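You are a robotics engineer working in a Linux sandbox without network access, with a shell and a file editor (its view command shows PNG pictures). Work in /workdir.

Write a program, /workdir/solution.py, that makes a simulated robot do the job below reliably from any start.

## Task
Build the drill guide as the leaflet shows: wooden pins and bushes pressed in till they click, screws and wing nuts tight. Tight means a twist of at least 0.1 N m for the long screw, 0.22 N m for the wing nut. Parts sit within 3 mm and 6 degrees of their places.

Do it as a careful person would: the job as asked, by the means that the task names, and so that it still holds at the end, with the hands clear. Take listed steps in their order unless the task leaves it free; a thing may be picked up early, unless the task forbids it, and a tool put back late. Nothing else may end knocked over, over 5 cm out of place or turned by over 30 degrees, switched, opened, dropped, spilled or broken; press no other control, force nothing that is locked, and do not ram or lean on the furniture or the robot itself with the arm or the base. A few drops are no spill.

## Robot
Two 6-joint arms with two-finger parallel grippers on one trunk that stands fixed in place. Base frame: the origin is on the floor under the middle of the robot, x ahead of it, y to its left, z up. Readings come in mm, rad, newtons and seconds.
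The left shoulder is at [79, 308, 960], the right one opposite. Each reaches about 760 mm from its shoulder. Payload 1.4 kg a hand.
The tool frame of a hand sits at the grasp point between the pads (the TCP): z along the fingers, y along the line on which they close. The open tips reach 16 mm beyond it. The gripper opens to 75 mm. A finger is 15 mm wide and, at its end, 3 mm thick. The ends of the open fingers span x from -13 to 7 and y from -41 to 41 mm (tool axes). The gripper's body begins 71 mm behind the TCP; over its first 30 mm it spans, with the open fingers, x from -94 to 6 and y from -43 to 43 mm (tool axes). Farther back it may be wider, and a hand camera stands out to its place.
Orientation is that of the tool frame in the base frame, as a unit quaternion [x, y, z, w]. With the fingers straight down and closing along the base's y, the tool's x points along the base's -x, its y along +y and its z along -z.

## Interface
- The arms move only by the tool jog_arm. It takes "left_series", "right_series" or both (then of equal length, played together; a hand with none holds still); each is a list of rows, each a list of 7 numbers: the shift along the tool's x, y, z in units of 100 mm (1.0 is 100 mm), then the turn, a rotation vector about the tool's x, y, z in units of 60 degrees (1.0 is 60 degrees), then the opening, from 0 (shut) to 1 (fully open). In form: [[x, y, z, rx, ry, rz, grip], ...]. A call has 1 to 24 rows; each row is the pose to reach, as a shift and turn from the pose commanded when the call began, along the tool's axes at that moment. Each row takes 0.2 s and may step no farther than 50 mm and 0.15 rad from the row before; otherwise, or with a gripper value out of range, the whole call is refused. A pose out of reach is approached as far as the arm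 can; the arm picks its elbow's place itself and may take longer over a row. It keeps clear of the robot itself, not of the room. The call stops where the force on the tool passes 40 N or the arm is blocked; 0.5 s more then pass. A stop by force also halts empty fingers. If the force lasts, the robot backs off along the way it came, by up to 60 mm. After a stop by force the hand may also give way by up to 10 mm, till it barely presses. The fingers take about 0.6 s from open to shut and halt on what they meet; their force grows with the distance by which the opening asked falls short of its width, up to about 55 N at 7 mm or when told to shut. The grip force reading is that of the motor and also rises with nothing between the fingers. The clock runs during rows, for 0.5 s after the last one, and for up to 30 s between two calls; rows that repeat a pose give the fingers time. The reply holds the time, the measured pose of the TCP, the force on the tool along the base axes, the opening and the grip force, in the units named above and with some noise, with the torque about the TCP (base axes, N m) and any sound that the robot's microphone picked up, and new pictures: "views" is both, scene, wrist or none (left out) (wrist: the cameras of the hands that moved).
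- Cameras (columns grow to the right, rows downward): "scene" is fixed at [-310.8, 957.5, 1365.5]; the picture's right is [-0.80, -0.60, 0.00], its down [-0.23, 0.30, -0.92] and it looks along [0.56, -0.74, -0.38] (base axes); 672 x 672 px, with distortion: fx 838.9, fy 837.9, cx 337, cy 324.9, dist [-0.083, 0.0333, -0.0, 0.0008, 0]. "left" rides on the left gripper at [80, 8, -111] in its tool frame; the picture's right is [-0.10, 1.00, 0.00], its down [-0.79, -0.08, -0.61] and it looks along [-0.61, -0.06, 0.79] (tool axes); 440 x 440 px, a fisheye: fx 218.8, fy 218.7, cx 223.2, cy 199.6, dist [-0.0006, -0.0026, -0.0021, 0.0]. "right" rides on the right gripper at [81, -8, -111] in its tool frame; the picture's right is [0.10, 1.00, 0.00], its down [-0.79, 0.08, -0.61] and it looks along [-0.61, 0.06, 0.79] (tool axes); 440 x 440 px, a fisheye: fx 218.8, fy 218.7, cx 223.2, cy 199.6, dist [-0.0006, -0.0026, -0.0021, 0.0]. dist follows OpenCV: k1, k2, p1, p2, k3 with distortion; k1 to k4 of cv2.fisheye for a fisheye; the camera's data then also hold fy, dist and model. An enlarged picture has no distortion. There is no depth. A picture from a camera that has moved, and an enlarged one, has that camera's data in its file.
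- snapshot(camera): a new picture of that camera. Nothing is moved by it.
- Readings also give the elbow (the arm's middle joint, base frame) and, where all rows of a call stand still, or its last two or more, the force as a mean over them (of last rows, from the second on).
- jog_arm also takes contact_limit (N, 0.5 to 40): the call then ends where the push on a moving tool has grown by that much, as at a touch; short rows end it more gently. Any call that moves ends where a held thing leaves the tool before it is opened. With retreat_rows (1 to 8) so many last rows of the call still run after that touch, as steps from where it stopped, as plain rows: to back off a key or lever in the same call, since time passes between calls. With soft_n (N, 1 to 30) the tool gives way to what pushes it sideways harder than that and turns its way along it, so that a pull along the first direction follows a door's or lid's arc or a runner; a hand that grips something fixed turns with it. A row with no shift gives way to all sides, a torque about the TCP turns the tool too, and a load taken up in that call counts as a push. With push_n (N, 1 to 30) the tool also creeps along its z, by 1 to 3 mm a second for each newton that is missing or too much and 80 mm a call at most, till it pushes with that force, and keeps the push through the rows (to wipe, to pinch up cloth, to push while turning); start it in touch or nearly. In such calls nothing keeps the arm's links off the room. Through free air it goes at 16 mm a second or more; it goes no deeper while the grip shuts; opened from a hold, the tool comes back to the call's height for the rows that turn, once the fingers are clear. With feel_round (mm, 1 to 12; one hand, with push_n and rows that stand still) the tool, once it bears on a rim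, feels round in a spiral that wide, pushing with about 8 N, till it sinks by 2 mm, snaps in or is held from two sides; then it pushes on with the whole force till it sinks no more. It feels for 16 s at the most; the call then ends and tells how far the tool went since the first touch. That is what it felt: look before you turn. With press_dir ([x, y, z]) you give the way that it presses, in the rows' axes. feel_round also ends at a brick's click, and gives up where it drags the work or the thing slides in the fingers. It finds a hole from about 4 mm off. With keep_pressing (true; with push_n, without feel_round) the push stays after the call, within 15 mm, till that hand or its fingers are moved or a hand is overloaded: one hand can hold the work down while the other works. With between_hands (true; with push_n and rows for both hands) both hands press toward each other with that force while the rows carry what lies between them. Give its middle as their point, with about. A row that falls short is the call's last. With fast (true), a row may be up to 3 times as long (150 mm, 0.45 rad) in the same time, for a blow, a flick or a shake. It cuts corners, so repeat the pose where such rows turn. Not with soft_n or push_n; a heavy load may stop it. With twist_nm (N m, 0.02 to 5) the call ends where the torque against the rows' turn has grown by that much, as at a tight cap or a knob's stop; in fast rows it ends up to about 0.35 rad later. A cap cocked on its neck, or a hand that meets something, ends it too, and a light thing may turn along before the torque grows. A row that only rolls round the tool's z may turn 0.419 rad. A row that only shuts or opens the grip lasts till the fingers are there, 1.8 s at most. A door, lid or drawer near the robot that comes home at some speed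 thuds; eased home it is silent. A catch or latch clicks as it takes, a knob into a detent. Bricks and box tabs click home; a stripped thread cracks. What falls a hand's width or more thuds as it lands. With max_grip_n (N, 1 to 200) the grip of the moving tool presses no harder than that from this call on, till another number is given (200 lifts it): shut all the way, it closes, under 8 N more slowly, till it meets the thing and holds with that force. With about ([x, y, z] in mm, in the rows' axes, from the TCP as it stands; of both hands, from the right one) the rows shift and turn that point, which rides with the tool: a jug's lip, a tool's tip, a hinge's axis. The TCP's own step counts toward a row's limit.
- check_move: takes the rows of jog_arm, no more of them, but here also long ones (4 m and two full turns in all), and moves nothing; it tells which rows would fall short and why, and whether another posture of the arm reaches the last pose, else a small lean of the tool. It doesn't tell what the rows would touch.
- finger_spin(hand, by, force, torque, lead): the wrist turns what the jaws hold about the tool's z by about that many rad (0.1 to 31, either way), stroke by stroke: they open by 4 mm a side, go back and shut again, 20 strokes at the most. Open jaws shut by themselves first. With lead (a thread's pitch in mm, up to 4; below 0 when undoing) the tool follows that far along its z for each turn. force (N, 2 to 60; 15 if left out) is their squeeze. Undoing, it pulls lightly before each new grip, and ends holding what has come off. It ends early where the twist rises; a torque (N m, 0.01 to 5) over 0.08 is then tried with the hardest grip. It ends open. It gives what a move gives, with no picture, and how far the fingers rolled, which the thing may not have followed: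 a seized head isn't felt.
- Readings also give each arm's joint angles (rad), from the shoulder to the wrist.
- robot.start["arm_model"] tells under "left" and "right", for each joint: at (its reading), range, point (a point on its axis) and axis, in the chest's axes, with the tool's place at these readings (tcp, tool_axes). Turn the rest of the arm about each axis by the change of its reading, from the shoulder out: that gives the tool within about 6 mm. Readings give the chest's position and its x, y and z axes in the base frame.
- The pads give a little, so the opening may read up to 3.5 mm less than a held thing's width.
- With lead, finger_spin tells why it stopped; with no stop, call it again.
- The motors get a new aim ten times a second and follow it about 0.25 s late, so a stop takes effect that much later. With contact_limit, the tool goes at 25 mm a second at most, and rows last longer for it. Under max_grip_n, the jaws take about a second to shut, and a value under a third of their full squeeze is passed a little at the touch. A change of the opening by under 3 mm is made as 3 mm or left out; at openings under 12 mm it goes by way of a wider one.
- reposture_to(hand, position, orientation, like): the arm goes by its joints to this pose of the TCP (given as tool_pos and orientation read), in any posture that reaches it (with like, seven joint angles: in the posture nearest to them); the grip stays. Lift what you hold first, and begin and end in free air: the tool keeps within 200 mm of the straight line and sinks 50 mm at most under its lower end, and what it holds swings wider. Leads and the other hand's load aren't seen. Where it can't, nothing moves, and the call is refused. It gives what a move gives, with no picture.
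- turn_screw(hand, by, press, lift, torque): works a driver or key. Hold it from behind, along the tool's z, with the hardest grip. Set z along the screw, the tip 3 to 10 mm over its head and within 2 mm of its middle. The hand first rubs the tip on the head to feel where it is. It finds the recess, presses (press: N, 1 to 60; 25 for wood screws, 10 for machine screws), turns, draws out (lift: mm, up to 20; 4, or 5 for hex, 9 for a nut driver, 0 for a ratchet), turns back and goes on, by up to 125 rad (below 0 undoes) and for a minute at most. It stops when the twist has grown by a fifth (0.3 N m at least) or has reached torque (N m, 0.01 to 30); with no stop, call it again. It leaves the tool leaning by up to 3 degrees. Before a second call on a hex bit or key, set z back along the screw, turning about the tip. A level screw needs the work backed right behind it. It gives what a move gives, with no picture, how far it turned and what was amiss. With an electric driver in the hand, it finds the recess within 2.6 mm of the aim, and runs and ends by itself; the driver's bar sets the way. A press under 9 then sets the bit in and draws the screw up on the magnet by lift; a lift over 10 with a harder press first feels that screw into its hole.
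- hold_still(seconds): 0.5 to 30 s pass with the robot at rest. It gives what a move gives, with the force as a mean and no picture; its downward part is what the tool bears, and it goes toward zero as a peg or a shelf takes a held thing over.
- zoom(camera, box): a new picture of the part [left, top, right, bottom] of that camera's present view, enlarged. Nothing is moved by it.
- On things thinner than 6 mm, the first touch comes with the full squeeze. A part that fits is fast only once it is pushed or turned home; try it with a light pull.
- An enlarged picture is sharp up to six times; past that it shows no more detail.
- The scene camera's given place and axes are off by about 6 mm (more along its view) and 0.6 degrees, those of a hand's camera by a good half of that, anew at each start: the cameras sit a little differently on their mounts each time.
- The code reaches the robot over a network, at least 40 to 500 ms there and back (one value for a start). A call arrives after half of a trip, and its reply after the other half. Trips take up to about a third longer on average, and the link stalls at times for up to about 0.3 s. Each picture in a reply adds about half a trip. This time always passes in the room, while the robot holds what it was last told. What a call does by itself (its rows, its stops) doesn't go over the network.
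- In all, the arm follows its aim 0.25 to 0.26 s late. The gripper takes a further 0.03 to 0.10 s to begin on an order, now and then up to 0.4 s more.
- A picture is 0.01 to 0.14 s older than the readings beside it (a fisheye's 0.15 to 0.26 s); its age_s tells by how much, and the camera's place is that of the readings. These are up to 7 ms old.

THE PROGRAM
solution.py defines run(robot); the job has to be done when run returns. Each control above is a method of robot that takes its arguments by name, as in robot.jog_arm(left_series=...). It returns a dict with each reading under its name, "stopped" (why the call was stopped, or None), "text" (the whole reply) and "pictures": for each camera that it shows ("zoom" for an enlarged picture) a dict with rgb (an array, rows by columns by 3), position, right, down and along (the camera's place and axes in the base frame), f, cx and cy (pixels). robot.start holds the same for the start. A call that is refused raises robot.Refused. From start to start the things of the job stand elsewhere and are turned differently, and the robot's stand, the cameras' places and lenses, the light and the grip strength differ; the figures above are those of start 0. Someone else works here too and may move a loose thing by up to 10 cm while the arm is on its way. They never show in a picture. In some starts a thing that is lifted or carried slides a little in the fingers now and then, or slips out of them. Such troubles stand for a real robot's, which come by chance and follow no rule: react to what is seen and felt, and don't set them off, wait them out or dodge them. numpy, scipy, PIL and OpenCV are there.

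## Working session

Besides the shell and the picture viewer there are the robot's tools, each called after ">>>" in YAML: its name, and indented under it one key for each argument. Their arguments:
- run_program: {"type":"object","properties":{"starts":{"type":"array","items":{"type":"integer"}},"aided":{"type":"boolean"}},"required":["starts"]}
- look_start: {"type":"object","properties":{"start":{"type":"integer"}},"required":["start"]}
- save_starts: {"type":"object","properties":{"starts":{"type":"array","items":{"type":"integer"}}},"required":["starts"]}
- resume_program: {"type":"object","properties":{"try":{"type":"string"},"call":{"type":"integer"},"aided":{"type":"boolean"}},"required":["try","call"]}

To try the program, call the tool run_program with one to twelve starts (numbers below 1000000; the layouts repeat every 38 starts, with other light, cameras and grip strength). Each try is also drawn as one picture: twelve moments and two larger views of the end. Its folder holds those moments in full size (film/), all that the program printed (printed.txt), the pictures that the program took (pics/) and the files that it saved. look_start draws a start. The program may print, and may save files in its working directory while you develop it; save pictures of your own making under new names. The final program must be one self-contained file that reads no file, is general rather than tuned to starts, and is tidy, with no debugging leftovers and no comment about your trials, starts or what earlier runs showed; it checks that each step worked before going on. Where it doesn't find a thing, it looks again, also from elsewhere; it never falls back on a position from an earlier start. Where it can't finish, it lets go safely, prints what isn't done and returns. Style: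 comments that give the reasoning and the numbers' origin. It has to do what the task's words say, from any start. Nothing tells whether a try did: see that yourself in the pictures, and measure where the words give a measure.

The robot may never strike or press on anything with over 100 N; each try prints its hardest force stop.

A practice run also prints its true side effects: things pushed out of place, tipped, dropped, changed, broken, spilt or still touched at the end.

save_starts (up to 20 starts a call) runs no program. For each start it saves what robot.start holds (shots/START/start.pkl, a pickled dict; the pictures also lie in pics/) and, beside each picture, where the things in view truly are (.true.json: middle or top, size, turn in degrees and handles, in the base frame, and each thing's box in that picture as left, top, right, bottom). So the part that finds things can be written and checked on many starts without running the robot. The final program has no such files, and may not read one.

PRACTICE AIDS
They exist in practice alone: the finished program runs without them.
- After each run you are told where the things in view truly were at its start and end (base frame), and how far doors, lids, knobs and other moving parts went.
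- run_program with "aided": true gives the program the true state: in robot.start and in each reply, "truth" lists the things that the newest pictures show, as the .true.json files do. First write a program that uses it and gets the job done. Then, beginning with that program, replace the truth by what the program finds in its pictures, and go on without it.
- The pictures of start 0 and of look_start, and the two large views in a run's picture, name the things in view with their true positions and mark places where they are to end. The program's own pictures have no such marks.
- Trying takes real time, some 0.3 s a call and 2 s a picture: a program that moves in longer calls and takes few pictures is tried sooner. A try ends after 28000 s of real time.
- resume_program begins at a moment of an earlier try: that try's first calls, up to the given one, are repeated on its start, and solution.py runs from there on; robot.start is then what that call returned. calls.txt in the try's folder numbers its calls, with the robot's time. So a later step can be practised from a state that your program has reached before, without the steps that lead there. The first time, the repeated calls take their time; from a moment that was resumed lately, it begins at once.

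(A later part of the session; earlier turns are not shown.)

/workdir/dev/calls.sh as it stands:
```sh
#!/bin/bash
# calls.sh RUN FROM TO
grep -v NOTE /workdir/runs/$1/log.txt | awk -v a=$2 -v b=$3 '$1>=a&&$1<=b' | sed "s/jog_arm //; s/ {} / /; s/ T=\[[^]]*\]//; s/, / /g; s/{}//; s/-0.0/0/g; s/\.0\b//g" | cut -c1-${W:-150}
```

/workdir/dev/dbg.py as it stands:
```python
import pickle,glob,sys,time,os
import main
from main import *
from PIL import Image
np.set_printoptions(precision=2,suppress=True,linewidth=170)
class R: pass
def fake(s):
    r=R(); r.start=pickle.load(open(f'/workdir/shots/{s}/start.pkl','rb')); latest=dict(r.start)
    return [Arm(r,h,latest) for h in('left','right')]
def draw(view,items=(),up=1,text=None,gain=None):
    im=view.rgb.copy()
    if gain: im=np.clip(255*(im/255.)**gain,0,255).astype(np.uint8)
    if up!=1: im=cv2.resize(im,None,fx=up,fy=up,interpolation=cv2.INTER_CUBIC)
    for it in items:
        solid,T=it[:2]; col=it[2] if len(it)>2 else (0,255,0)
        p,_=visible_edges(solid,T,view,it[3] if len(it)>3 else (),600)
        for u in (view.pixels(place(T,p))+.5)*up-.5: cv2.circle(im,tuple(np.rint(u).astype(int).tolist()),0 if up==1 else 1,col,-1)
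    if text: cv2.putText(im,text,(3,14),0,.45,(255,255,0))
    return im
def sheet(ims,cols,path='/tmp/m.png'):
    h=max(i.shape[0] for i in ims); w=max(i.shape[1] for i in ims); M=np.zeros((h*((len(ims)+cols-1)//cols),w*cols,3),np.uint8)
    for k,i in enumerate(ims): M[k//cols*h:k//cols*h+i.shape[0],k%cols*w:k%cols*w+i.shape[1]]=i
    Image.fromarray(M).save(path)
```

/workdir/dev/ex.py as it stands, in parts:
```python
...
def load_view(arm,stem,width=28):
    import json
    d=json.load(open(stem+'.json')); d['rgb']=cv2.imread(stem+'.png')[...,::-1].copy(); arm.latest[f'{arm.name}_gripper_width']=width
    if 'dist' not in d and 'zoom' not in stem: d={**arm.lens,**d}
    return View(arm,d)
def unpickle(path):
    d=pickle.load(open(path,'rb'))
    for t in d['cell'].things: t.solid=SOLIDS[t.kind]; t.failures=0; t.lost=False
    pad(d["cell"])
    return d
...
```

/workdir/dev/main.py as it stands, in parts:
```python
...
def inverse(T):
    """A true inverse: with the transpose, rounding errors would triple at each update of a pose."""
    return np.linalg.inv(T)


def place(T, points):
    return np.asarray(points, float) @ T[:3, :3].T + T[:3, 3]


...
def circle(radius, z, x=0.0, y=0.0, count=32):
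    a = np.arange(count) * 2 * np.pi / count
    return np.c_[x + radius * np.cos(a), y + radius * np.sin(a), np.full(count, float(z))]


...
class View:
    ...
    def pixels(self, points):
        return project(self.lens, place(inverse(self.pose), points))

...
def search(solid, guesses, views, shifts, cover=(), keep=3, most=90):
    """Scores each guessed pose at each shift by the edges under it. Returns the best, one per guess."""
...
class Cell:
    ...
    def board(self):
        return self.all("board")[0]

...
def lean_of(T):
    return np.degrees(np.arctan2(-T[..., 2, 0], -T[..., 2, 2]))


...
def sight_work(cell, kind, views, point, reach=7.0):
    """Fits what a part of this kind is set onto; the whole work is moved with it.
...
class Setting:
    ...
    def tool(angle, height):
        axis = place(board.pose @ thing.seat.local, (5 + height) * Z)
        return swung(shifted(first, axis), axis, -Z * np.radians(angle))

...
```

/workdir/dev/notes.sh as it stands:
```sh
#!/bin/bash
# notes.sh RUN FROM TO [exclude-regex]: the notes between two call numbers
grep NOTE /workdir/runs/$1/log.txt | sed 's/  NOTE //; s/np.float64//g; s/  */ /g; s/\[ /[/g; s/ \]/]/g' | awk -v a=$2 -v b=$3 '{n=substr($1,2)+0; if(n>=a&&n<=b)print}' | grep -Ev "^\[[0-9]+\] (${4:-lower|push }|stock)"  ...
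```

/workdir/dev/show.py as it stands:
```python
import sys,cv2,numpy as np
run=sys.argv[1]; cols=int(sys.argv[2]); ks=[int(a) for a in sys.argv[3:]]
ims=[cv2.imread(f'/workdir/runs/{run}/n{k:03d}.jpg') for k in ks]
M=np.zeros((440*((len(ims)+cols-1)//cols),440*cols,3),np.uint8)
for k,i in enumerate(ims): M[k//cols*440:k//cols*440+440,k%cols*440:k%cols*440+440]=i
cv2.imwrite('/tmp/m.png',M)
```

```bash
cd /workdir; cat src/40_views.py | sed -n 1,75p; cat src/45_fit.py; grep -n "screw" src/20_bench.py
```

```text
# ======================================================================================
# Pictures
# ======================================================================================

def camera_pose(picture):
    axes = np.c_[picture["right"], picture["down"], picture["along"]]
    return pose(picture["position"], Rotation.from_matrix(axes).as_matrix())


def bent(lens, angle):
    return angle * (1 + sum(k * angle ** (2 * i + 2) for i, k in enumerate(lens["dist"])))


def centre_of(lens):
    """cx and cy count from the picture's corner, arrays from the middle of the first pixel."""
    return np.array([lens["cx"], lens["cy"]]) - 0.5


def project(lens, points):
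    """Pixels of points given in the camera's frame."""
    if lens.get("model") == "fisheye":
        off_axis = np.maximum(np.hypot(points[:, 0], points[:, 1]), 1e-9)
        scale = bent(lens, np.arctan2(off_axis, points[:, 2])) / off_axis
    else:
        scale = 1 / np.maximum(points[:, 2], 1e-3)
    return points[:, :2] * scale[:, None] * (lens["f"], lens.get("fy", lens["f"])) + centre_of(lens)


class View:
    """A picture of a hand camera, with the camera's true pose."""

    def __init__(self, arm, picture):
        self.arm, self.lens, self.rgb = arm, picture, picture["rgb"]
        self.q = joints_for(shifted(camera_pose(picture), -arm.foot) @ inverse(arm.mount))
        self.torques = weight_torques(self.q)
        self.opening, self.field = arm.width(), None
        self.hand = [faces_of(piece) for piece in finger_pieces(self.opening) + HAND_PIECES]
        self.update()

    def update(self):
        """Takes up the arm's present calibration."""
        self.tool = self.arm.flange(self.q, self.torques, self.arm.errors)
        self.pose = self.tool @ self.arm.eye()
        self.eye = self.pose[:3, 3]

    def pixels(self, points):
        return project(self.lens, place(inverse(self.pose), points))

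    def rays(self, pixels):
        lens = self.lens
        flat = (pixels - centre_of(lens)) / (lens["f"], lens.get("fy", lens["f"]))
        radius = angle = np.linalg.norm(flat, axis=1)
        if lens.get("model") == "fisheye":
            for _ in range(3):
                angle = angle + radius - bent(lens, angle)
        else:
            angle = np.arctan(radius)
        return np.c_[unit(flat) * np.sin(angle)[:, None], np.cos(angle)] @ self.pose[:3, :3].T

    def on_plane(self, pixels, z):
        rays = self.rays(pixels)
        return self.eye + rays * ((z - self.eye[2]) / np.minimum(rays[:, 2], -1e-3))[:, None]

    def scale(self, point):
        """Pixels per mm at a point."""
        return self.lens["f"] / np.linalg.norm(point - self.eye, axis=-1)

    def shows(self, points, margin=1.0, border=4):
        """Which points lie in the picture and are not behind the hand itself (mm of margin)."""
        pixels = self.pixels(points)
        seen = ((pixels > border) & (pixels < np.array(self.rgb.shape[1::-1]) - 1 - border)).all(1)
        seen &= unit(points - self.eye) @ self.pose[:3, 2] > 0.5  # the fisheye's rim is black
        if margin is not None:
            back = inverse(self.tool)
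            seen[seen] = ~screened(place(back, points[seen]), place(back, self.eye), self.hand, -margin)
# ======================================================================================
# Fitting shapes to the edges in pictures
# ======================================================================================

def edge_field(view):
    """Per pixel, the 2 x 2 tensor of the squared colour gradient, in units of the grain.

    Dividing by the local brightness makes an edge as strong in the hand's shadow as in the
    light. Hue counts more than brightness, as a shadow on the grey mat has no edge in it.
    """
    if view.field is None:
        red, green, blue = view.rgb.astype(np.float32).transpose(2, 0, 1)
        grey, size = (red + green + blue) / 3, 0.7 if view.lens.get("model") == "fisheye" else 1.2
        planes = [cv2.GaussianBlur(grey, (0, 0), size)]
        planes += [1.5 * cv2.GaussianBlur(channel - green, (0, 0), 1.3 * size) for channel in (red, blue)]
        gx, gy = (np.array([cv2.Sobel(plane, -1, *order) for plane in planes]) for order in ((1, 0), (0, 1)))
        field = np.array([(gx * gx).sum(0), (gx * gy).sum(0), (gy * gy).sum(0)])
        field /= (cv2.GaussianBlur(grey, (0, 0), 8 * size) + 25) ** 2
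        view.field = field / max(np.median((field[0] + field[2])[40:180, 60:380]), 1e-4)
    return view.field


def edge_strength(view, pixels, normals):
    """How much more the colour changes across a line than along it."""
    xx, xy, yy = (map_coordinates(plane, np.moveaxis(pixels, -1, 0)[::-1], order=1) for plane in edge_field(view))
    nx, ny = normals[..., 0], normals[..., 1]
    across = np.maximum(xx * nx * nx + 2 * xy * nx * ny + yy * ny * ny, 0)
    return np.maximum(np.sqrt(across) - 0.7 * np.sqrt(np.maximum(xx + yy - across, 0)), 0)


def credit(strength):
    """0 for grain, towards 1 for a clear edge, so that one bright edge cannot outvote the rest."""
    return strength ** 2 / (strength ** 2 + 2.5 ** 2)


def visible_edges(solid, T, view, cover=(), most=260):
    """Edge points in the solid's frame, and their normals in the picture.

    cover: (solid, pose) pairs that may stand in front. None: not even the hand does.
    """
    points, along = solid.edges(place(inverse(T), view.eye))
    keep = view.shows(place(T, points), None if cover is None else 0.6)
    for other, there in cover or ():
        back = inverse(there)
        keep &= ~screened(place(back @ T, points), place(back, view.eye), other.pieces, 0.05)
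    keep = np.nonzero(keep)[0]
    keep = keep[::len(keep) // most + 1]
    tangent = unit(view.pixels(place(T, points[keep] + 0.1 * along[keep])) - view.pixels(place(T, points[keep])))
    return points[keep], tangent[:, ::-1] * (1, -1)


def freedom(shifts=(), turns=()):
    """Ways in which a pose is uncertain: shifts (mm) and turns (rad), each as long as its spread."""
    return np.array([np.r_[v, 0, 0, 0] for v in shifts] + [np.r_[0, 0, 0, v] for v in turns])


def nearest_edges(view, pixels, normals, span):
    """For each pixel, the way along its normal to the best edge within about `span`, and its worth."""
    steps = np.linspace(-1.5, 1.5, 25) * span
    profile = edge_strength(view, pixels[:, None] + steps[:, None] * normals[:, None], normals[:, None])
    before, here, after = profile[:, :-2], profile[:, 1:-1], profile[:, 2:]
    worth = credit(here) * (here >= np.maximum(before, after)) * np.exp(-0.5 * (steps[1:-1] / span) ** 2)
    pick = np.arange(len(pixels)), worth.argmax(1)
    nudge = 0.5 * (after - before)[pick] / np.maximum((2 * here - before - after)[pick], 1e-6)
    return steps[1:-1][pick[1]] + np.clip(nudge, -1, 1) * (steps[1] - steps[0]), worth[pick]


def fit(solid, T, views, free, reach=2.0, cover=(), pivot=None):
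    """Moves a solid, within `free`, till its edges lie on those of the pictures.

    reach is how far off (mm) the edges may be at first. Returns the pose and the share of
    its visible edges that the pictures bear out.
    """
    centre = place(T, solid.middle) if pivot is None else pivot
    amounts, support = np.zeros(len(free)), 0.0

    def moved(u):
        twist = u @ free
        return shifted(swung(T, centre, twist[3:]), twist[:3])

    for width in np.geomspace(reach, min(reach, 0.35), 7):
        now = moved(amounts)
        nudged = [moved(amounts + 0.01 * step) for step in np.eye(len(free))]
        slopes, offsets, weights, worths = [], [], [], []
        for view in views:
            points, normals = visible_edges(solid, now, view, cover)
            if len(points) >= 8:
                pixels, span = view.pixels(place(now, points)), max(width * view.scale(centre), 1.2)
                offset, worth = nearest_edges(view, pixels, normals, span)
                slope = [((view.pixels(place(other, points)) - pixels) * normals).sum(1) / 0.01 for other in nudged]
                slopes.append(np.array(slope).T / span)
                offsets.append(offset / span)
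                # Neighbouring samples share their errors: a picture counts as 60 of them.
                weights.append(9 * worth * min(1, 60 / len(points)))
                worths.append(worth)
        if not slopes:
            return T, 0.0
        slope, offset, weight = np.vstack(slopes), np.concatenate(offsets), np.concatenate(weights)
        change = np.zeros(len(free))
        for _ in range(4):
            trust = weight / (1 + 6 * (offset - slope @ change) ** 2)
            change = np.linalg.solve(slope.T * trust @ slope + np.eye(len(free)), slope.T * trust @ offset - amounts)
        amounts, support = amounts + change, np.concatenate(worths).mean()
    return moved(amounts), support


def edge_maps(view, blur):
    """Edge credit for eight directions of the normal, widened by `blur` pixels."""
    xx, xy, yy = edge_field(view)
    maps = []
    for angle in np.arange(8) * np.pi / 8:
        nx, ny = np.float32(np.cos(angle)), np.float32(np.sin(angle))
        across = np.maximum(xx * nx * nx + 2 * xy * nx * ny + yy * ny * ny, 0)
        strength = np.maximum(np.sqrt(across) - np.sqrt(np.maximum(xx + yy - across, 0)), 0)
        maps.append(cv2.GaussianBlur(credit(strength), (0, 0), blur))
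    return np.array(maps)


def search(solid, guesses, views, shifts, cover=(), keep=3, most=90):
    """Scores each guessed pose at each shift by the edges under it. Returns the best, one per guess."""
    step = np.sort(np.linalg.norm(shifts - shifts[0], axis=1))[1]
    maps = [edge_maps(view, max(0.6, 0.45 * step * view.scale(place(guesses[0], solid.middle)))) for view in views]
    results = []
    for T in guesses:
        scores = np.zeros(len(shifts))
        for view, field in zip(views, maps):
            points, normals = visible_edges(solid, T, view, cover, most)
            if len(points) >= 8:
                there = place(T, points)
                pixels = view.pixels(there)
                slopes = np.array([view.pixels(there + axis) - pixels for axis in np.eye(3)])
                pixels = np.rint(pixels + np.tensordot(shifts, slopes, 1)).astype(int)
                pixels = np.clip(pixels, 0, np.array(field.shape[:0:-1]) - 1)
                bins = np.rint(np.arctan2(normals[:, 1], normals[:, 0]) * 8 / np.pi).astype(int) % 8
                scores += field[bins, pixels[..., 1], pixels[..., 0]].sum(1) / max(len(points), 30)
        results.append((scores.max() / len(views), shifted(T, shifts[scores.argmax()])))
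    return [T for _, T in sorted(results, key=lambda result: -result[0])[:keep]]


def grid(reach, step, first=X, second=Y):
    steps = np.arange(-np.ceil(reach / step), np.ceil(reach / step) + 1) * step
    return np.array([a * first + b * second for a in steps for b in steps if np.hypot(a, b) <= reach + step])


def view_grid(view, point, reach, step, rise):
    """Shifts that move a point evenly over the picture, each the likeliest one that does so.

    rise: how uncertain the point's height is, for 1 mm that its place is.
    """
    ray = unit(point - view.eye)
    across = unit(np.cross(ray, view.pose[:3, 1]) * (1, 1, 0))
    upward = unit(np.cross(across, ray))
    likeliest = upward * (1, 1, rise ** 2)
    return grid(reach, step, across, likeliest / (likeliest @ upward))


36:    "screw": Solid([lathe((4.4, 0), (6, 0.8), (6, 38)), lathe((11, 38), (11, 41), (9, 42))]),
```

```bash
cd /workdir; grep -n "zoom\|snapshot" runs/072_start4/calls.txt | sed -n '75,90p' | cut -c1-120; ls runs/072_start4/pics | grep zoom.png | sed -n '20,36p' | tr '\n' ' '; cat > /tmp/a.py <<'E'
import sys; sys.path.insert(0,'/workdir/dev')
from ex import *
import glob
d=unpickle('/workdir/runs/072_start4/s3.pk'); cell=d['cell']; arm=cell.left
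zs=sorted(glob.glob('/workdir/runs/072_start4/pics/*_zoom.json'),key=lambda s:int(os.path.basename(s).split('_')[0]))
for f in zs[18:34]:
    v=load_view(arm,f[:-5],3.1)
    print(os.path.basename(f), v.tool[:3,3], 'lean',round(lean_of(v.tool),1),'roll',round(np.degrees(v.tool[2,1]),1))
E
OMP_NUM_THREADS=1 python /tmp/a.py
```

```text
385:385 595.6 s zoom
392:392 608.7 s zoom
401:401 625.5 s zoom
413:413 647.9 s snapshot
414:414 648.0 s zoom
427:427 661.0 s zoom
436:436 669.8 s zoom
443:443 676.5 s zoom
451:451 684.3 s zoom
458:458 690.9 s zoom
464:464 696.6 s zoom
473:473 704.8 s snapshot
474:474 704.9 s zoom
484:484 714.6 s zoom
494:494 724.7 s zoom
503:503 733.7 s zoom
1092_zoom.png 1104_zoom.png 1112_zoom.png 1121_zoom.png 1132_zoom.png 1136_zoom.png 1138_zoom.png 1147_zoom.png 1150_zoom.png 1155_zoom.png 1166_zoom.png 1177_zoom.png 1188_zoom.png 1197_zoom.png 1207_zoom.png 1211_zoom.png 1216_zoom.png 243_zoom.json [569.3 -77.2 775.6] lean 16.8 roll -1.3
280_zoom.json [547.2 -55.1 785.8] lean -4.3 roll -0.4
288_zoom.json [407.   43.9 785.6] lean 55.7 roll -4.6
293_zoom.json [409.1  63.1 784.1] lean 47.5 roll 0.0
305_zoom.json [606.6 -38.6 847.4] lean -37.0 roll 0.3
317_zoom.json [601.5 -35.6 830. ] lean -37.3 roll -1.1
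325_zoom.json [600.9 -34.  830.4] lean -37.9 roll -1.1
334_zoom.json [601.3 -34.2 829.6] lean -38.5 roll -1.2
344_zoom.json [601.5 -34.2 829.8] lean -38.9 roll -1.2
351_zoom.json [601.7 -34.3 830.7] lean -39.2 roll -1.4
360_zoom.json [601.7 -34.9 829.7] lean -39.8 roll -1.4
369_zoom.json [606.3 -36.4 840.4] lean -40.6 roll -1.6
381_zoom.json [603.6 -32.1 829.2] lean -40.3 roll -1.8
390_zoom.json [601.9 -35.2 832. ] lean -39.8 roll -1.6
399_zoom.json [601.2 -33.6 829.1] lean -40.4 roll -2.1
410_zoom.json [601.1 -33.4 829.5] lean -41.4 roll -2.2
```

```bash
cd /workdir; cat > /tmp/a.py <<'E'
import sys; sys.path.insert(0,'/workdir/dev')
from ex import *
import glob
d=unpickle('/workdir/runs/072_start4/s3.pk'); cell=d['cell']; arm=cell.left
main.note=lambda *a:None
ims=[]
zs=sorted(glob.glob('/workdir/runs/072_start4/pics/*_zoom.json'),key=lambda s:int(os.path.basename(s).split('_')[0]))
good=[f for f in zs if 640<int(os.path.basename(f).split('_')[0])<690]
print([os.path.basename(f) for f in good])
for f in ['/workdir/runs/072_start4/pics/%d_zoom.json'%n for n in (305,317,325)]+good[-4:]:
    v=load_view(arm,f[:-5],3.1)
    hole=place(cell.board.pose,np.array([40,80,53.]))
    if np.linalg.norm(v.tool[:2,3]-hole[:2])>30: continue
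    s=sight_work(cell,'screw',[v],hole); hole=place(cell.board.pose,np.array([40,80,53.]))
    im=v.rgb.copy(); im=cv2.resize(im,None,fx=1,fy=1)
    for h,r,c in ((0,3.3,(0,255,0)),(44,5.5,(255,0,255))):
        for p in v.pixels(hole+circle(r,h,count=40)): cv2.circle(im,tuple(np.int32(p)),1,c,-1)
    for p in v.pixels(place(v.tool,np.array([(0,0,z) for z in range(0,17,2)],float))): cv2.circle(im,tuple(np.int32(p)),2,(0,255,255),-1)
    print(os.path.basename(f),s,hole,v.tool[:3,3],place(inverse(v.tool),hole), 'eye',v.eye-hole)
    ims.append(im)
cv2.imwrite('/tmp/m.png',np.hstack([cv2.resize(i,(480,480)) for i in ims[:4]])[...,::-1])
E
OMP_NUM_THREADS=1 python /tmp/a.py
```

```text
['645_zoom.json', '654_zoom.json', '657_zoom.json', '662_zoom.json']
305_zoom.json 0.6867330003941432 [608.7 -32.2 795. ] [606.6 -38.6 847.4] [-27.5  -4.7  44.8] eye [  3.3 -15.8 189.4]
317_zoom.json 0.7426866484312903 [609.1 -32.1 795. ] [601.5 -35.6 830. ] [-14.6   1.4  32.9] eye [ -1.2 -16.3 171.7]
325_zoom.json 0.7679003690421355 [609.4 -31.7 795. ] [600.9 -34.  830.4] [-15.    2.9  33.1] eye [ -3.3 -15.7 172.1]
645_zoom.json 0.4003389309087449 [609.4 -31.7 795. ] [598.8 -24.6 832.5] [-8.4  0.7 38.7] eye [ -0.5  -6.  174. ]
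654_zoom.json 0.4975812918993323 [608.7 -31.1 795. ] [600.7 -26.4 810.5] [-0.   0.3 18. ] eye [  2.3  -8.4 151.9]
657_zoom.json 0.5899056140281802 [608.4 -31.9 795. ] [599.5 -27.1 824.4] [-6.3 -0.6 30.5] eye [  2.2  -7.2 165.9]
662_zoom.json 0.5587692152662778 [616.2 -33.9 795. ] [610.1 -36.3 833.7] [ 4.8 -2.  38.9] eye [-95.1 -66.8 121.2]
```

View /tmp/m.png

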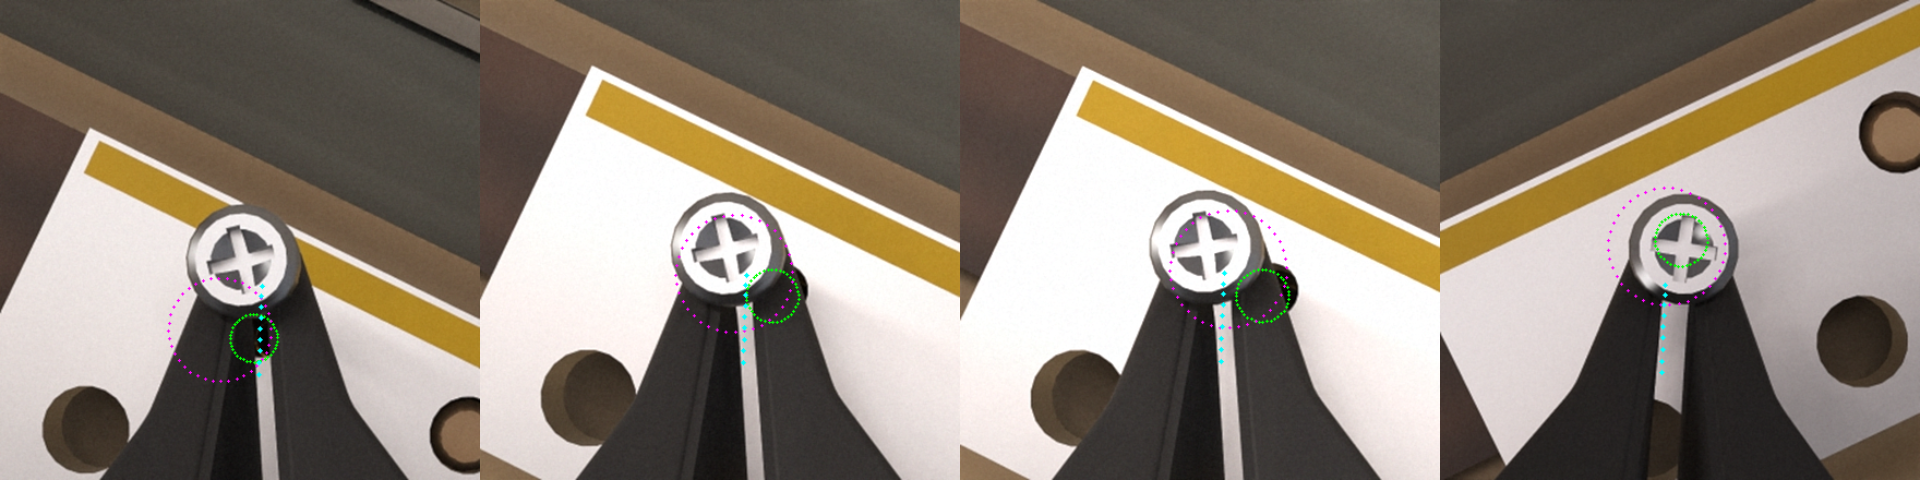

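```bash
cd /workdir; dev/notes.sh 072_start4 1590 1830 'lower|push |stroke' | cut -c1-120 | head -70
```

```text
[1590] grip 35.20 36 [0.7 0.9 -0.] [-1. -0.7 -0.2]
[1593] in hand stop block 0.90 [0.5 0.1 -2.3] [0. -0.3 -0.2] #264
[1602] plan stop block [441.1 -501.8 752.] 0 [(0.0, 'r', 15, True)]
[1606] look stop block 0.87 [0.1 0.4 -0.] 0.00 #265
[1615] grip 35.40 36 [-0.1 -0.1 1.] [-0.2 0.2 0.5]
[1619] in hand stop block 0.86 [0.6 0. -0.4] [-0. -1.3 -0.2] #266
[1619] work stop block 0.79 [1.8 0.8 0.] -0.10 #267
[1625] felt 1.30 3.40
[1627] in hand stop block 0.59 [-0.5 -0.1 0.] [0.4 -0.7 -0.7] #268
[1627] work stop block 0.89 [0.6 -2. 0.] -0.41 #269
[1632] hop [1.5 0.3 -0.6] -0.19
[1634] in hand stop block 0.62 [0.1 0. -0.] [-0. 0. 0.1] #270
[1634] work stop block 0.93 [0.1 0.3 0.] -0.37 #271
[1640] hop [1.5 0.2 -0.7] -0.16
[1642] in hand stop block 0.63 [0. -0. -0.] [0. 0. 0.] #272
[1642] work stop block 0.93 [-0.4 0.7 0.] -0.11 #273
[1647] hop [1.3 0.3 -0.6] 0.04
[1649] in hand stop block 0.59 [-0.2 -0.1 0.] [0. -0.1 -0.1] #274
[1649] work stop block 0.91 [1. 0.3 0.] -0.37 #275
[1653] hop [1.3 0.1 -0.2] -0.39
[1655] in hand stop block 0.61 [-0. 0. -0.] [-0.1 0. 0.] #276
[1655] work stop block 0.95 [-0.8 0.1 0.] -0.05 #277
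[1661] hop [0.4 0.4 -0.5] -0.31
[1663] in hand stop block 0.62 [0. 0. 0.] [0. -0. 0.] #278
[1663] work stop block 0.91 [-0.3 0.2 0.] -0.22 #279
[1667] hop [2. 0.2 -0.5] -0.08
[1670] in hand stop block 0.86 [1.7 0.1 -1.2] [-0.2 0.6 0.6] #280
[1670] work stop block 0.75 [0.3 0.7 0.] -0.09 #281
[1677] felt 1.23 3.60
[1679] in hand stop block 0.60 [-0.5 0.1 0.] [0.2 -0.6 -0.5] #282
[1679] work stop block 0.91 [-0. -2.1 0.] -0.64 #283
[1685] hop [0.8 0.3 -0.8] -0.20
[1687] in hand stop block 0.62 [0. -0. 0.] [0. -0. 0.] #284
[1687] work stop block 0.95 [0.3 0.4 0.] -0.24 #285
[1693] hop [0.8 0.3 -0.8] -0.12
[1695] in hand stop block 0.61 [-0. -0. -0.] [0. 0. 0.] #286
[1695] work stop block 0.94 [-0.4 0.5 0.] -0.26 #287
[1700] hop [0.8 0.5 -0.7] -0.08
[1702] in hand stop block 0.62 [0. -0. -0.] [0.1 0. -0.1] #288
[1702] work stop block 0.95 [0.1 -0.3 0.] -0.21 #289
[1709] hop [0.3 0. -0.8] -0.11
[1711] in hand stop block 0.61 [-0. 0. -0.] [-0.1 0. 0.1] #290
[1711] work stop block 0.93 [0.1 0.6 0.] -0.33 #291
[1716] hop [1.4 -0.4 -0.7] -0.07
[1718] in hand stop block 0.61 [0. 0. 0.] [-0.1 -0. 0.] #292
[1718] work stop block 0.94 [-0.2 -0.1 0.] -0.19 #293
[1723] hop [0.7 0.1 -0.9] -0.02
[1723] TROUBLE the stop block does not go in
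[1725] in hand stop block 0.90 [0. -2. -1.6] [-0.2 0.7 0.7] #294
[1734] plan stop block [590.8 -376.9 752.1] 0 [(0.8, 'r', 15, True)]
[1736] look stop block 0.88 [-0.2 1.3 -0.1] 0.00 #295
[1745] grip 35.20 36 [0.8 0.1 -0.6] [0.2 1.1 -0.1]
[1749] in hand stop block 0.86 [-0.3 -0.1 -1.9] [-0.1 0.7 -0.] #296
[1749] work stop block 0.82 [0.1 0.7 0.] -0.02 #297
[1755] felt 1.38 2.80
[1757] in hand stop block 0.64 [-0.3 0.1 0.] [-0. 0.6 -0.5] #298
[1757] work stop block 0.90 [-0. -1.8 0.] -0.45 #299
[1764] hop [0.5 -0.1 -1.1] 0.27
[1766] in hand stop block 0.61 [-0.1 0. 0.] [-0.1 0.1 0.] #300
[1766] work stop block 0.90 [0.1 0.5 0.] -0.22 #301
[1772] hop [0.7 -0. -0.9] 0.19
[1774] in hand stop block 0.61 [0. -0. 0.] [-0. 0. -0.] #302
[1774] work stop block 0.87 [-0.1 0.7 0.] -0.31 #303
[1779] hop [1.7 0. -0.8] -0.13
[1781] in hand stop block 0.62 [-0. 0. 0.] [-0. 0. 0.1] #304
[1781] work stop block 0.94 [0.2 0.1 0.] -0.31 #305
[1785] hop [2.3 0.4 -0.5] -0.20
[1787] in hand stop block 0.62 [-0.1 0. 0.] [-0. 0.1 0.] #306
[1787] work stop block 0.91 [-0.3 0.3 0.] -0.18 #307
[1791] hop [1.4 0.1 -0.6] -0.01
```

```bash
cd /workdir; python dev/show.py 072_start4 3 265 266 268 269 270 278; dev/notes.sh 072_start4 1480 1590 'lower|push |stroke' | cut -c1-120 | tail -22; grep -n "stop block" src/20_bench.py -A3
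```

```text
[1524] hop [-1. 0.4 -1.9] 1.13
[1526] in hand stop block 0.61 [-0. -0. 0.] [0. -0. 0.1] #250
[1526] work stop block 0.68 [-0.6 0. 0.] -0.50 #251
[1533] hop [0.3 -0.5 -10.7] 9.76
[1536] pushed [-1.1 -0.4 -12.] 9.97 #252
[1538] wiggled [-0.9 -1.1 -12.5] 10.85 #253
[1540] in hand stop block 0.63 [0.2 0.1 -0.] [-0. 0.1 -0.] #254
[1540] work stop block 0.79 [1.2 -0.5 0.] -0.49 #255
[1550] hop [0.5 0.1 -1.3] 0.58
[1553] in hand stop block 0.87 [2.1 0.1 -1.] [-0.3 0.5 0.8] #256
[1553] work stop block 0.74 [0.6 -0.6 0.] -0.63 #257
[1560] felt 1.67 3.80
[1562] in hand stop block 0.52 [1.2 -0.5 -0.1] [0.8 1.2 -1.2] #258
[1562] work stop block 0.67 [-2.6 1.3 0.] -0.28 #259
[1575] hop [-0.6 0.5 -29.2] 28.53
[1578] pushed [-0.8 -0.3 -30.4] 28.43 #260
[1582] work stop block 0.56 [-0.3 0. 0.] -0.35 #261
[1582] high stop block 0.87 [1.3 -0.2 -0.8] #262
[1582] DONE 13 stop block t=2608 cpu=187
[1582] plan stop block [506.6 -529.6 752.] 0 [(3.8, 'r', -9, False)]
[1585] look stop block 0.87 [-0.9 -1.2 0.] 0.00 #263
[1590] grip 35.20 36 [0.7 0.9 -0.] [-1. -0.7 -0.2]
39:    "stop block": Solid([block((-24.5, 24.5), (-18, 18), (0, 20))], [(0, 0, 20, 9.8, 1), (0, 0, 0, 9.8, -1)]),
40-    "washer": Solid([lathe((24, 0), (24, 2))], [(0, 0, 2, 8.4, 1)]),
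41-    "wing nut": Solid([lathe((15.8, 0), (15.8, 10.5))]
42-                      + [np.array([(x, side * r, z) for r, z in WING for x in (-1.9, 1.9)]) for side in (-1, 1)],
```

View /tmp/m.png

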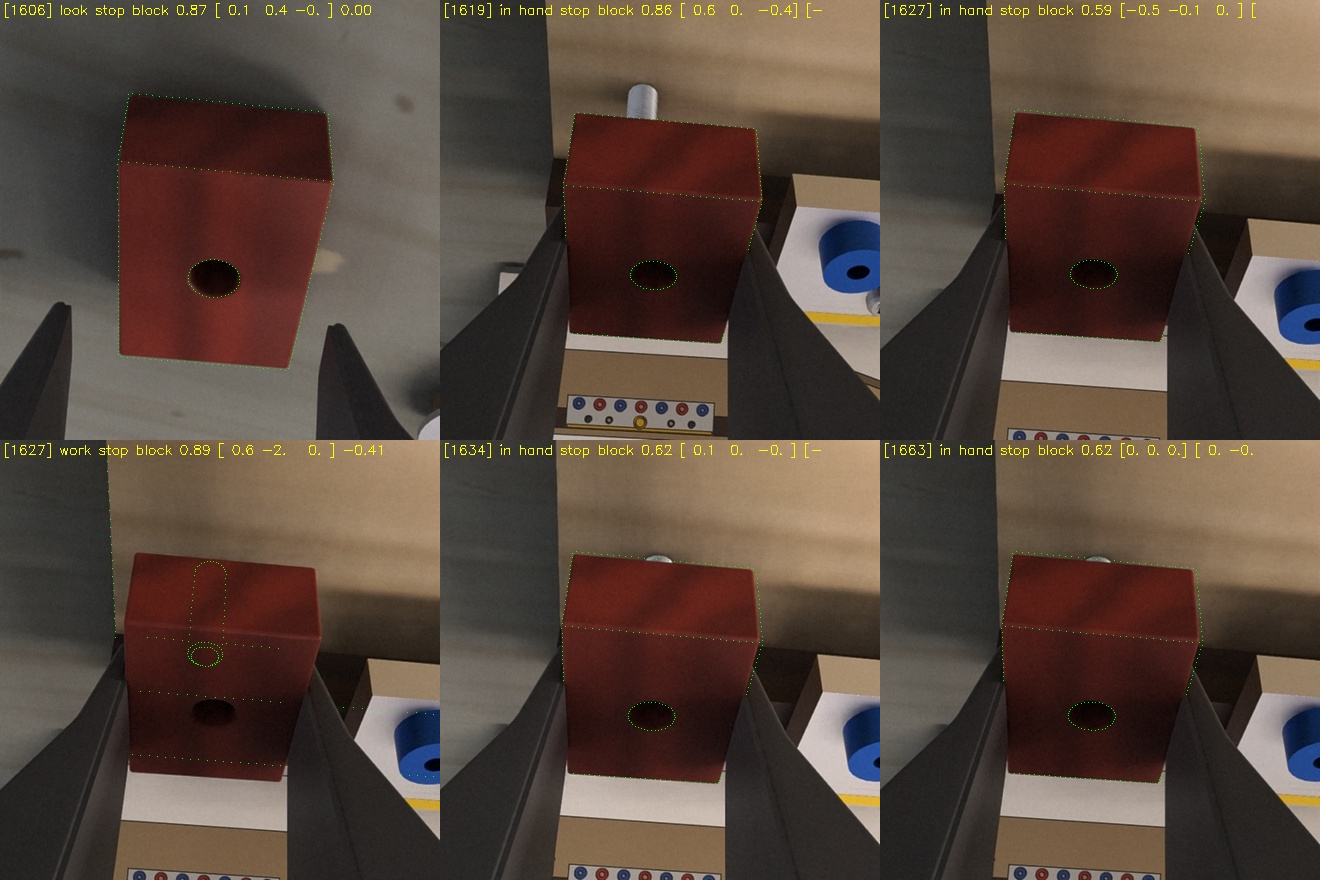

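```bash
cd /workdir; cat > dev/stats.py <<'E'
import sys,re,glob,collections
import numpy as np
np.set_printoptions(precision=1,suppress=True,linewidth=170)
runs=sorted(glob.glob('/workdir/runs/%s_start*'%sys.argv[1]))
num=lambda s:[float(x) for x in re.findall(r'-?\d+\.?\d*',s)]
felt=collections.defaultdict(list); hops=collections.defaultdict(list); cnt=collections.defaultdict(list); times=collections.defaultdict(list)
for r in runs:
    kind=None; n=0; t0=None; tag=r.split('start')[1]
    try: L=open(r+'/log.txt')
    except: continue
    for l in L:
        if 'NOTE' not in l: continue
        l=l.replace('np.float64','').split('] ',1)[1]
        m=re.match(r'work (.*?) \d',l)
        if m: kind=m.group(1).replace('blue ','').replace('red ','')
        if l.startswith('felt'): felt[kind].append('%s:%.1f'%(tag,num(l)[0]))
        if l.startswith('hop'): v=num(l); hops[kind].append(v[:4]); n+=1
        if l.startswith('stock'): t0=float(re.search(r't=(\d+)',l).group(1)); times['survey'].append(int(t0))
        if l.startswith('DONE'):
            cnt[kind].append(n); n=0; t=float(re.search(r't=(\d+)',l).group(1))
            if t0: times[kind].append(int(t-t0))
            t0=t
for k in hops:
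    h=np.array(hops[k]); ok=h[:,3]>2.5
    print(k,'hops/part',cnt[k],'\n   time',times[k],'\n   felt',' '.join(felt[k][:24]))
    print('   miss at failed',h[~ok,:2].mean(0) if (~ok).any() else '',h[~ok,:2].std(0) if (~ok).any() else '','at good',h[ok,:2].mean(0) if ok.any() else '',h[ok,:2].std(0) if ok.any() else '')
print(times['survey'])
E
python dev/stats.py 072
```

```text
pin hops/part [2, 1, 7, 2, 2, 2, 3, 1, 3, 1] 
   time [437, 100, 653, 146, 157, 229, 108, 70, 491, 51] 
   felt 0:0.4 0:-0.3 14:0.5 14:0.2 14:-0.7 17:0.2 17:1.4 2:0.3 2:-11.6 4:0.2 4:-0.3 5:-0.5 5:-0.3
   miss at failed [ 1.3 -0.5] [2.5 2. ] at good [-0.1 -0. ] [0.4 0.5]
fence hops/part [1, 1, 1, 1] 
   time [44, 44, 58, 50] 
   felt 
   miss at failed   at good [-0.3 -0.1] [0.1 0.3]
plate hops/part [1, 1, 1] 
   time [40, 41, 48] 
   felt 
   miss at failed   at good [-0.4 -0.3] [0.5 0.5]
screw hops/part [13, 7, 4, 2, 25, 2] 
   time [756, 455, 438, 361, 770, 551] 
   felt 0:2.3 0:2.4 0:3.2 0:4.0 0:3.5 14:2.9 14:3.1 4:3.4 4:2.3 4:5.1 4:2.7 4:4.3 4:4.0
   miss at failed [ 0.9 -0.3] [0.5 0.8] at good [-0.1 -0.3] [0.5 0.6]
bush hops/part [1, 2, 2, 13, 1, 3, 7, 1, 1, 2, 1, 1, 2, 1, 2, 2, 1, 4, 1, 2, 1] 
   time [95, 104, 180, 434, 67, 185, 187, 145, 130, 99, 61, 296, 100, 290, 84, 101, 86, 98, 112, 101, 144] 
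   felt 0:-2.0 0:-1.2 0:2.6 0:-0.6 0:-0.3 0:-2.7 0:-2.0 0:2.4 0:-2.0 0:3.1 14:-0.9 14:2.6 14:-0.6 14:-1.3 14:-3.5 14:2.6 14:0.2 4:-2.8 4:2.2 4:-1.3 4:-1.5 4:3.6 4:-1.4 4:3.5
   miss at failed [ 0.8 -0.5] [0.6 0.8] at good [ 0.  -0.1] [0.4 0.5]
stop block hops/part [1, 13, 3, 2, 7] 
   time [47, 214, 80, 67, 140] 
   felt 0:0.5 0:0.6 0:0.4 0:0.9 14:-0.6 14:0.2 4:1.2 4:1.7 4:1.3 4:1.2 4:1.4 4:1.3 4:-10.7 4:-2.2 4:-1.8 4:-10.9 4:-2.5 4:1.9 4:-1.9 4:-1.3 4:-10.9 4:-2.2 4:-1.6
   miss at failed [1.  0.1] [0.6 0.4] at good [0. 0.] [0.6 0.4]
washer hops/part [2, 2, 2] 
   time [65, 78, 64] 
   felt 0:-1.0 0:-0.6 14:-2.1
   miss at failed [1.  0.2] [0.6 0.3] at good [-0.3  0.1] [0.1 0.2]
wing nut hops/part [1, 1] 
   time [349, 344] 
   felt 0:0.2 0:0.7
   miss at failed [0.5 0.2] [0.  0.1] at good  
index pin hops/part [1] 
   time [53] 
   felt 0:1.1
   miss at failed   at good [ 0.8 -0.2] [0. 0.]
[171, 157, 192, 160, 145, 161]
```

```bash
cd /workdir; nproc; dev/notes.sh 072_start4 1830 2600 'lower|push |stroke|hop|work' | grep -v "in hand stop block 0.[5-7]" | cut -c1-120 | head -50
```

```text
2
[1838] pushed [-0.5 0.1 -10.7] 8.91 #318
[1841] wiggled [-1.3 0.5 -11.2] 9.07 #319
[1872] pushed [-1. -0.1 -10.6] 9.01 #328
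[1874] wiggled [-1. -0.4 -10.7] 8.76 #329
[1874] TROUBLE the stop block does not go in
[1876] in hand stop block 0.86 [2. 0.3 -1.4] [0. -1. 0.5] #330
[1883] plan stop block [563.4 -355.8 755.] 10 [(0.6, 'r', 15, True)]
[1885] look stop block 0.29 [9.6 6.8 -3.] 0.00 #331
[1885] TROUBLE the stop block is not where it was seen
[1897] look stop block 0.66 [0. -0. -0.] 0.00 #332
[1897] plan stop block [559.5 -43.1 773.] 0 [(1.0, 'r', 21, True)]
[1902] look stop block 0.76 [-0.4 1.1 0.] 0.00 #333
[1910] grip 35.00 36 [0.1 0.9 0.1] [0.7 -0.9 1.]
[1915] in hand stop block 0.90 [1.7 -0.1 -1.] [-0.3 1. 0.1] #334
[1924] felt -10.72 2.20
[1926] in hand stop block 0.17 [-0. -0.3 -0.1] [-0.3 0.4 -0.4] #336
[1926] TROUBLE the stop block does not sit in the fingers as it was taken
[1951] look stop block 0.90 [0.2 1.4 -0.] 0.00 #337
[1951] plan stop block [550.7 -401.4 752.] 0 [(0.3, 'r', 15, True)]
[1953] look stop block 0.85 [-0.6 0.2 0.] 0.00 #338
[1965] grip 35.20 36 [-0.9 -1.3 -2.3] [0.7 1.8 0.4]
[1979] felt -2.16 3.00
[2029] felt -1.79 2.70
[2078] TROUBLE the stop block does not go in
[2080] in hand stop block 0.88 [-1.3 0.1 2.] [0.9 -1. 1.] #367
[2090] plan stop block [591.6 -427.6 752.1] 0 [(2.9, 'r', 15, True), (-2.7, 'r', 9, False)]
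[2092] look stop block 0.88 [-1.7 0.5 -0.1] 0.00 #368
[2098] grip 48.10 49 [0.1 -0.3 1.3] [-0.3 -0.1 0.]
[2101] in hand stop block 0.85 [0.9 -0.5 -2.6] [-0.1 -0.4 0.1] #369
[2110] plan stop block [589.7 -402.4 752.1] 0 [(0.0, 'r', 15, True)]
[2112] look stop block 0.90 [-1.6 1.3 0.] 0.37 #370
[2118] grip 35.20 36 [0.2 1.2 -0.7] [-0.2 -0.1 0.3]
[2131] felt -10.92 2.90
[2133] in hand stop block 0.15 [-0.6 -0.1 -0.1] [-0.1 0.4 0.] #373
[2133] TROUBLE the stop block does not sit in the fingers as it was taken
[2159] look stop block 0.91 [0.2 1.9 -0.] 0.00 #374
[2159] plan stop block [577.2 -426. 752.] 0 [(0.0, 'r', 15, True)]
[2161] look stop block 0.85 [-0.7 -0. 0.] 0.00 #375
[2172] grip 35.20 36 [-0.4 -0.4 1.] [0.2 0.3 0.3]
[2176] in hand stop block 0.80 [1. 0.1 -1.6] [0.1 1.3 0.1] #376
[2186] felt -2.51 4.20
[2235] felt 1.89 2.70
[2244] in hand stop block 0.48 [0. -0. -0.] [-0.1 -0. -0.] #394
[2250] in hand stop block 0.48 [-0.1 -0.1 0.] [-0.2 0. -0.2] #396
[2256] in hand stop block 0.48 [-0. -0. 0.] [-0.1 0. 0.] #398
[2261] in hand stop block 0.48 [-0. -0. -0.] [-0. -0. -0.] #400
[2266] in hand stop block 0.48 [-0. 0.1 0.] [0.2 0. 0.2] #402
[2270] TROUBLE the stop block does not go in
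[2272] in hand stop block 0.83 [2.5 0.2 -1.7] [0.5 -0.9 0.9] #404
[2280] plan stop block [590.3 -426.6 752.2] 0 [(2.0, 'r', 15, True)]
```

```bash
cd /workdir; dev/calls.sh 072_start4 1916 1925; dev/notes.sh 072_start4 1916 1925 xx; dev/calls.sh 072_start4 1874 1884; python dev/show.py 072_start4 4 318 319 330 331 332 334 336 372
```

```text
1916 r n=4 [4.5 -0.1 5.9 -0.3 -1 0.2 0] -> t=3011.7 p=[462 -215.6 828.7] F=[-1.9 0.3 3.3] w=35/57.1 {"right joints allow a turn about the tool's z of"
1917 r n=3 [3.2 0.3 3.8 -0.1 0.3 0 0] -> t=3012.8 p=[461.8 -214.7 828.6] F=[1 0.3 6.6] w=35/57.3 {"right joints allow a turn about the tool's z of": [
1918 r n=3 [3 -0.4 3.8 0.1 0.3 0 0] -> t=3014 p=[462.1 -215.5 828.4] F=[0.7 0.7 7.2] w=35/57.2 {"right joints allow a turn about the tool's z of": [1.
1919 r n=3 [3.2 0.3 3.6 -0.1 0.3 0 0] -> t=3015.2 p=[462 -215.4 828.1] F=[-0.7 0.5 8.9] w=35/57.5 {"right joints allow a turn about the tool's z of": 
1920 r n=3 [1.4 0.2 -0.6 -0.1 0.3 0 0] -> t=3016.4 p=[461.7 -214.5 827.9] F=[-1.7 -0.4 9] w=35/57.5 {"right joints allow a turn about the tool's z of"
1921 r n=3 [1.2 -0.5 -0.5 0.1 0.3 0 0] -> t=3017.6 p=[461.8 -214.9 827.9] F=[-1.8 0.2 8.3] w=35/56.8 {"right joints allow a turn about the tool's z of
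1922 r n=2 [2 -0.2 2.4 0 0.2 0 0] -> t=3018.5 p=[462 -214.9 827.8] F=[-1.3 0.2 10.6] w=35/57.4 {"right joints allow a turn about the tool's z of": [1.
1923 r n=2 [2.1 -0.2 2.3 0 0.3 0 0] -> t=3019.5 p=[462.1 -214.9 827.6] F=[-2.3 -0.2 11.9] w=35/57.2 {"right joints allow a turn about the tool's z of"
1924 r n=2 [2.2 -0.2 2.3 0 0.3 0 0] -> t=3020.5 p=[462.2 -214.8 827.5] F=[-3.3 0.2 12.8] w=35/57.8 {"right joints allow a turn about the tool's z of":
1925 r n=4 [-8 -6.2 -30.2 0 -2.3 0.3 0] -> t=3021.9 p=[447.9 -219.9 828.9] F=[1 1 -0.5] w=35/57.2 {"right joints allow a turn about the tool's z of": 
[1921] lower [-1.6 -0.2 -10.6] 0.00
[1922] lower [-1.8 -0.2 -10.5] 1.15
[1923] lower [-1.9 -0.2 -10.3] 1.30
[1924] lower [-2. -0.3 -10.2] 2.20
[1924] felt -10.72 2.20
1874 zoom r
1875 r n=12 [-6.8 -128.1 16 -0.6 -2.7 0.1 0] -> t=2937.7 p=[459.8 -309.7 806.5] F=[-8 7.1 15.8] w=35.2/57.3 {"right joints allow a turn about the tool
1876 zoom r
1877 r n=22 [2.8 0 3.9 0.1 1 0.5 0] -> t=2942.9 p=[460.6 -310.2 806.7] F=[-10.3 8 17.2] w=35.2/57.5 {"right joints allow a turn about the tool's z of"
1878 r n=2 [-0.3 -2 3 0.4 -0.2 0 0] -> t=2943.9 p=[460.7 -310.4 806.5] F=[-7.3 7.3 20] w=35.2/56.9 {"right joints allow a turn about the tool's z of":
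1879 r n=2 [-0.2 -1.9 3 0.4 -0.2 0 0] -> t=2944.9 p=[460.8 -310.4 806.3] F=[-8 7.8 20] w=35.2/58.2 {"right joints allow a turn about the tool's z of":
1880 r n=2 [-0.1 -1.9 2.9 0.4 -0.2 0 0] -> t=2945.8 p=[461.1 -310.4 806.1] F=[-11 7.6 22.6] w=35.2/57.7 {"right joints allow a turn about the tool's z
1881 r n=3 [-6.6 46.4 -43.8 -10.6 0.7 -0.2 0] -> t=2947 p=[460.8 -306.9 809] F=[1.6 0.1 1.8] w=35.2/56.7 {"right joints allow a turn about the tool's 
1882 r n=3 [0 0 0 0 0 0 45.2] -> t=2948.2 p=[460.8 -308 808.8] F=[0.7 0.2 1.2] w=45.2/0 {"right joints allow a turn about the tool's z of": [2.094 -1.
1883 r n=7 [-5.1 5.8 -20 -0.7 0 0 45.2] -> t=2950.2 p=[458.8 -307.4 823.4] F=[-0.1 -0.9 -2.6] w=45.2/0 {"right joints allow a turn about the tool's z 
1884 r n=4 [8.6 -6 36.1 0.3 0.5 -0.2 46] -> t=2951.6 p=[462.5 -307.8 792.2] F=[-0.8 -0.2 1.4] w=45.2/0 {"right joints allow a turn about the tool's z 
```

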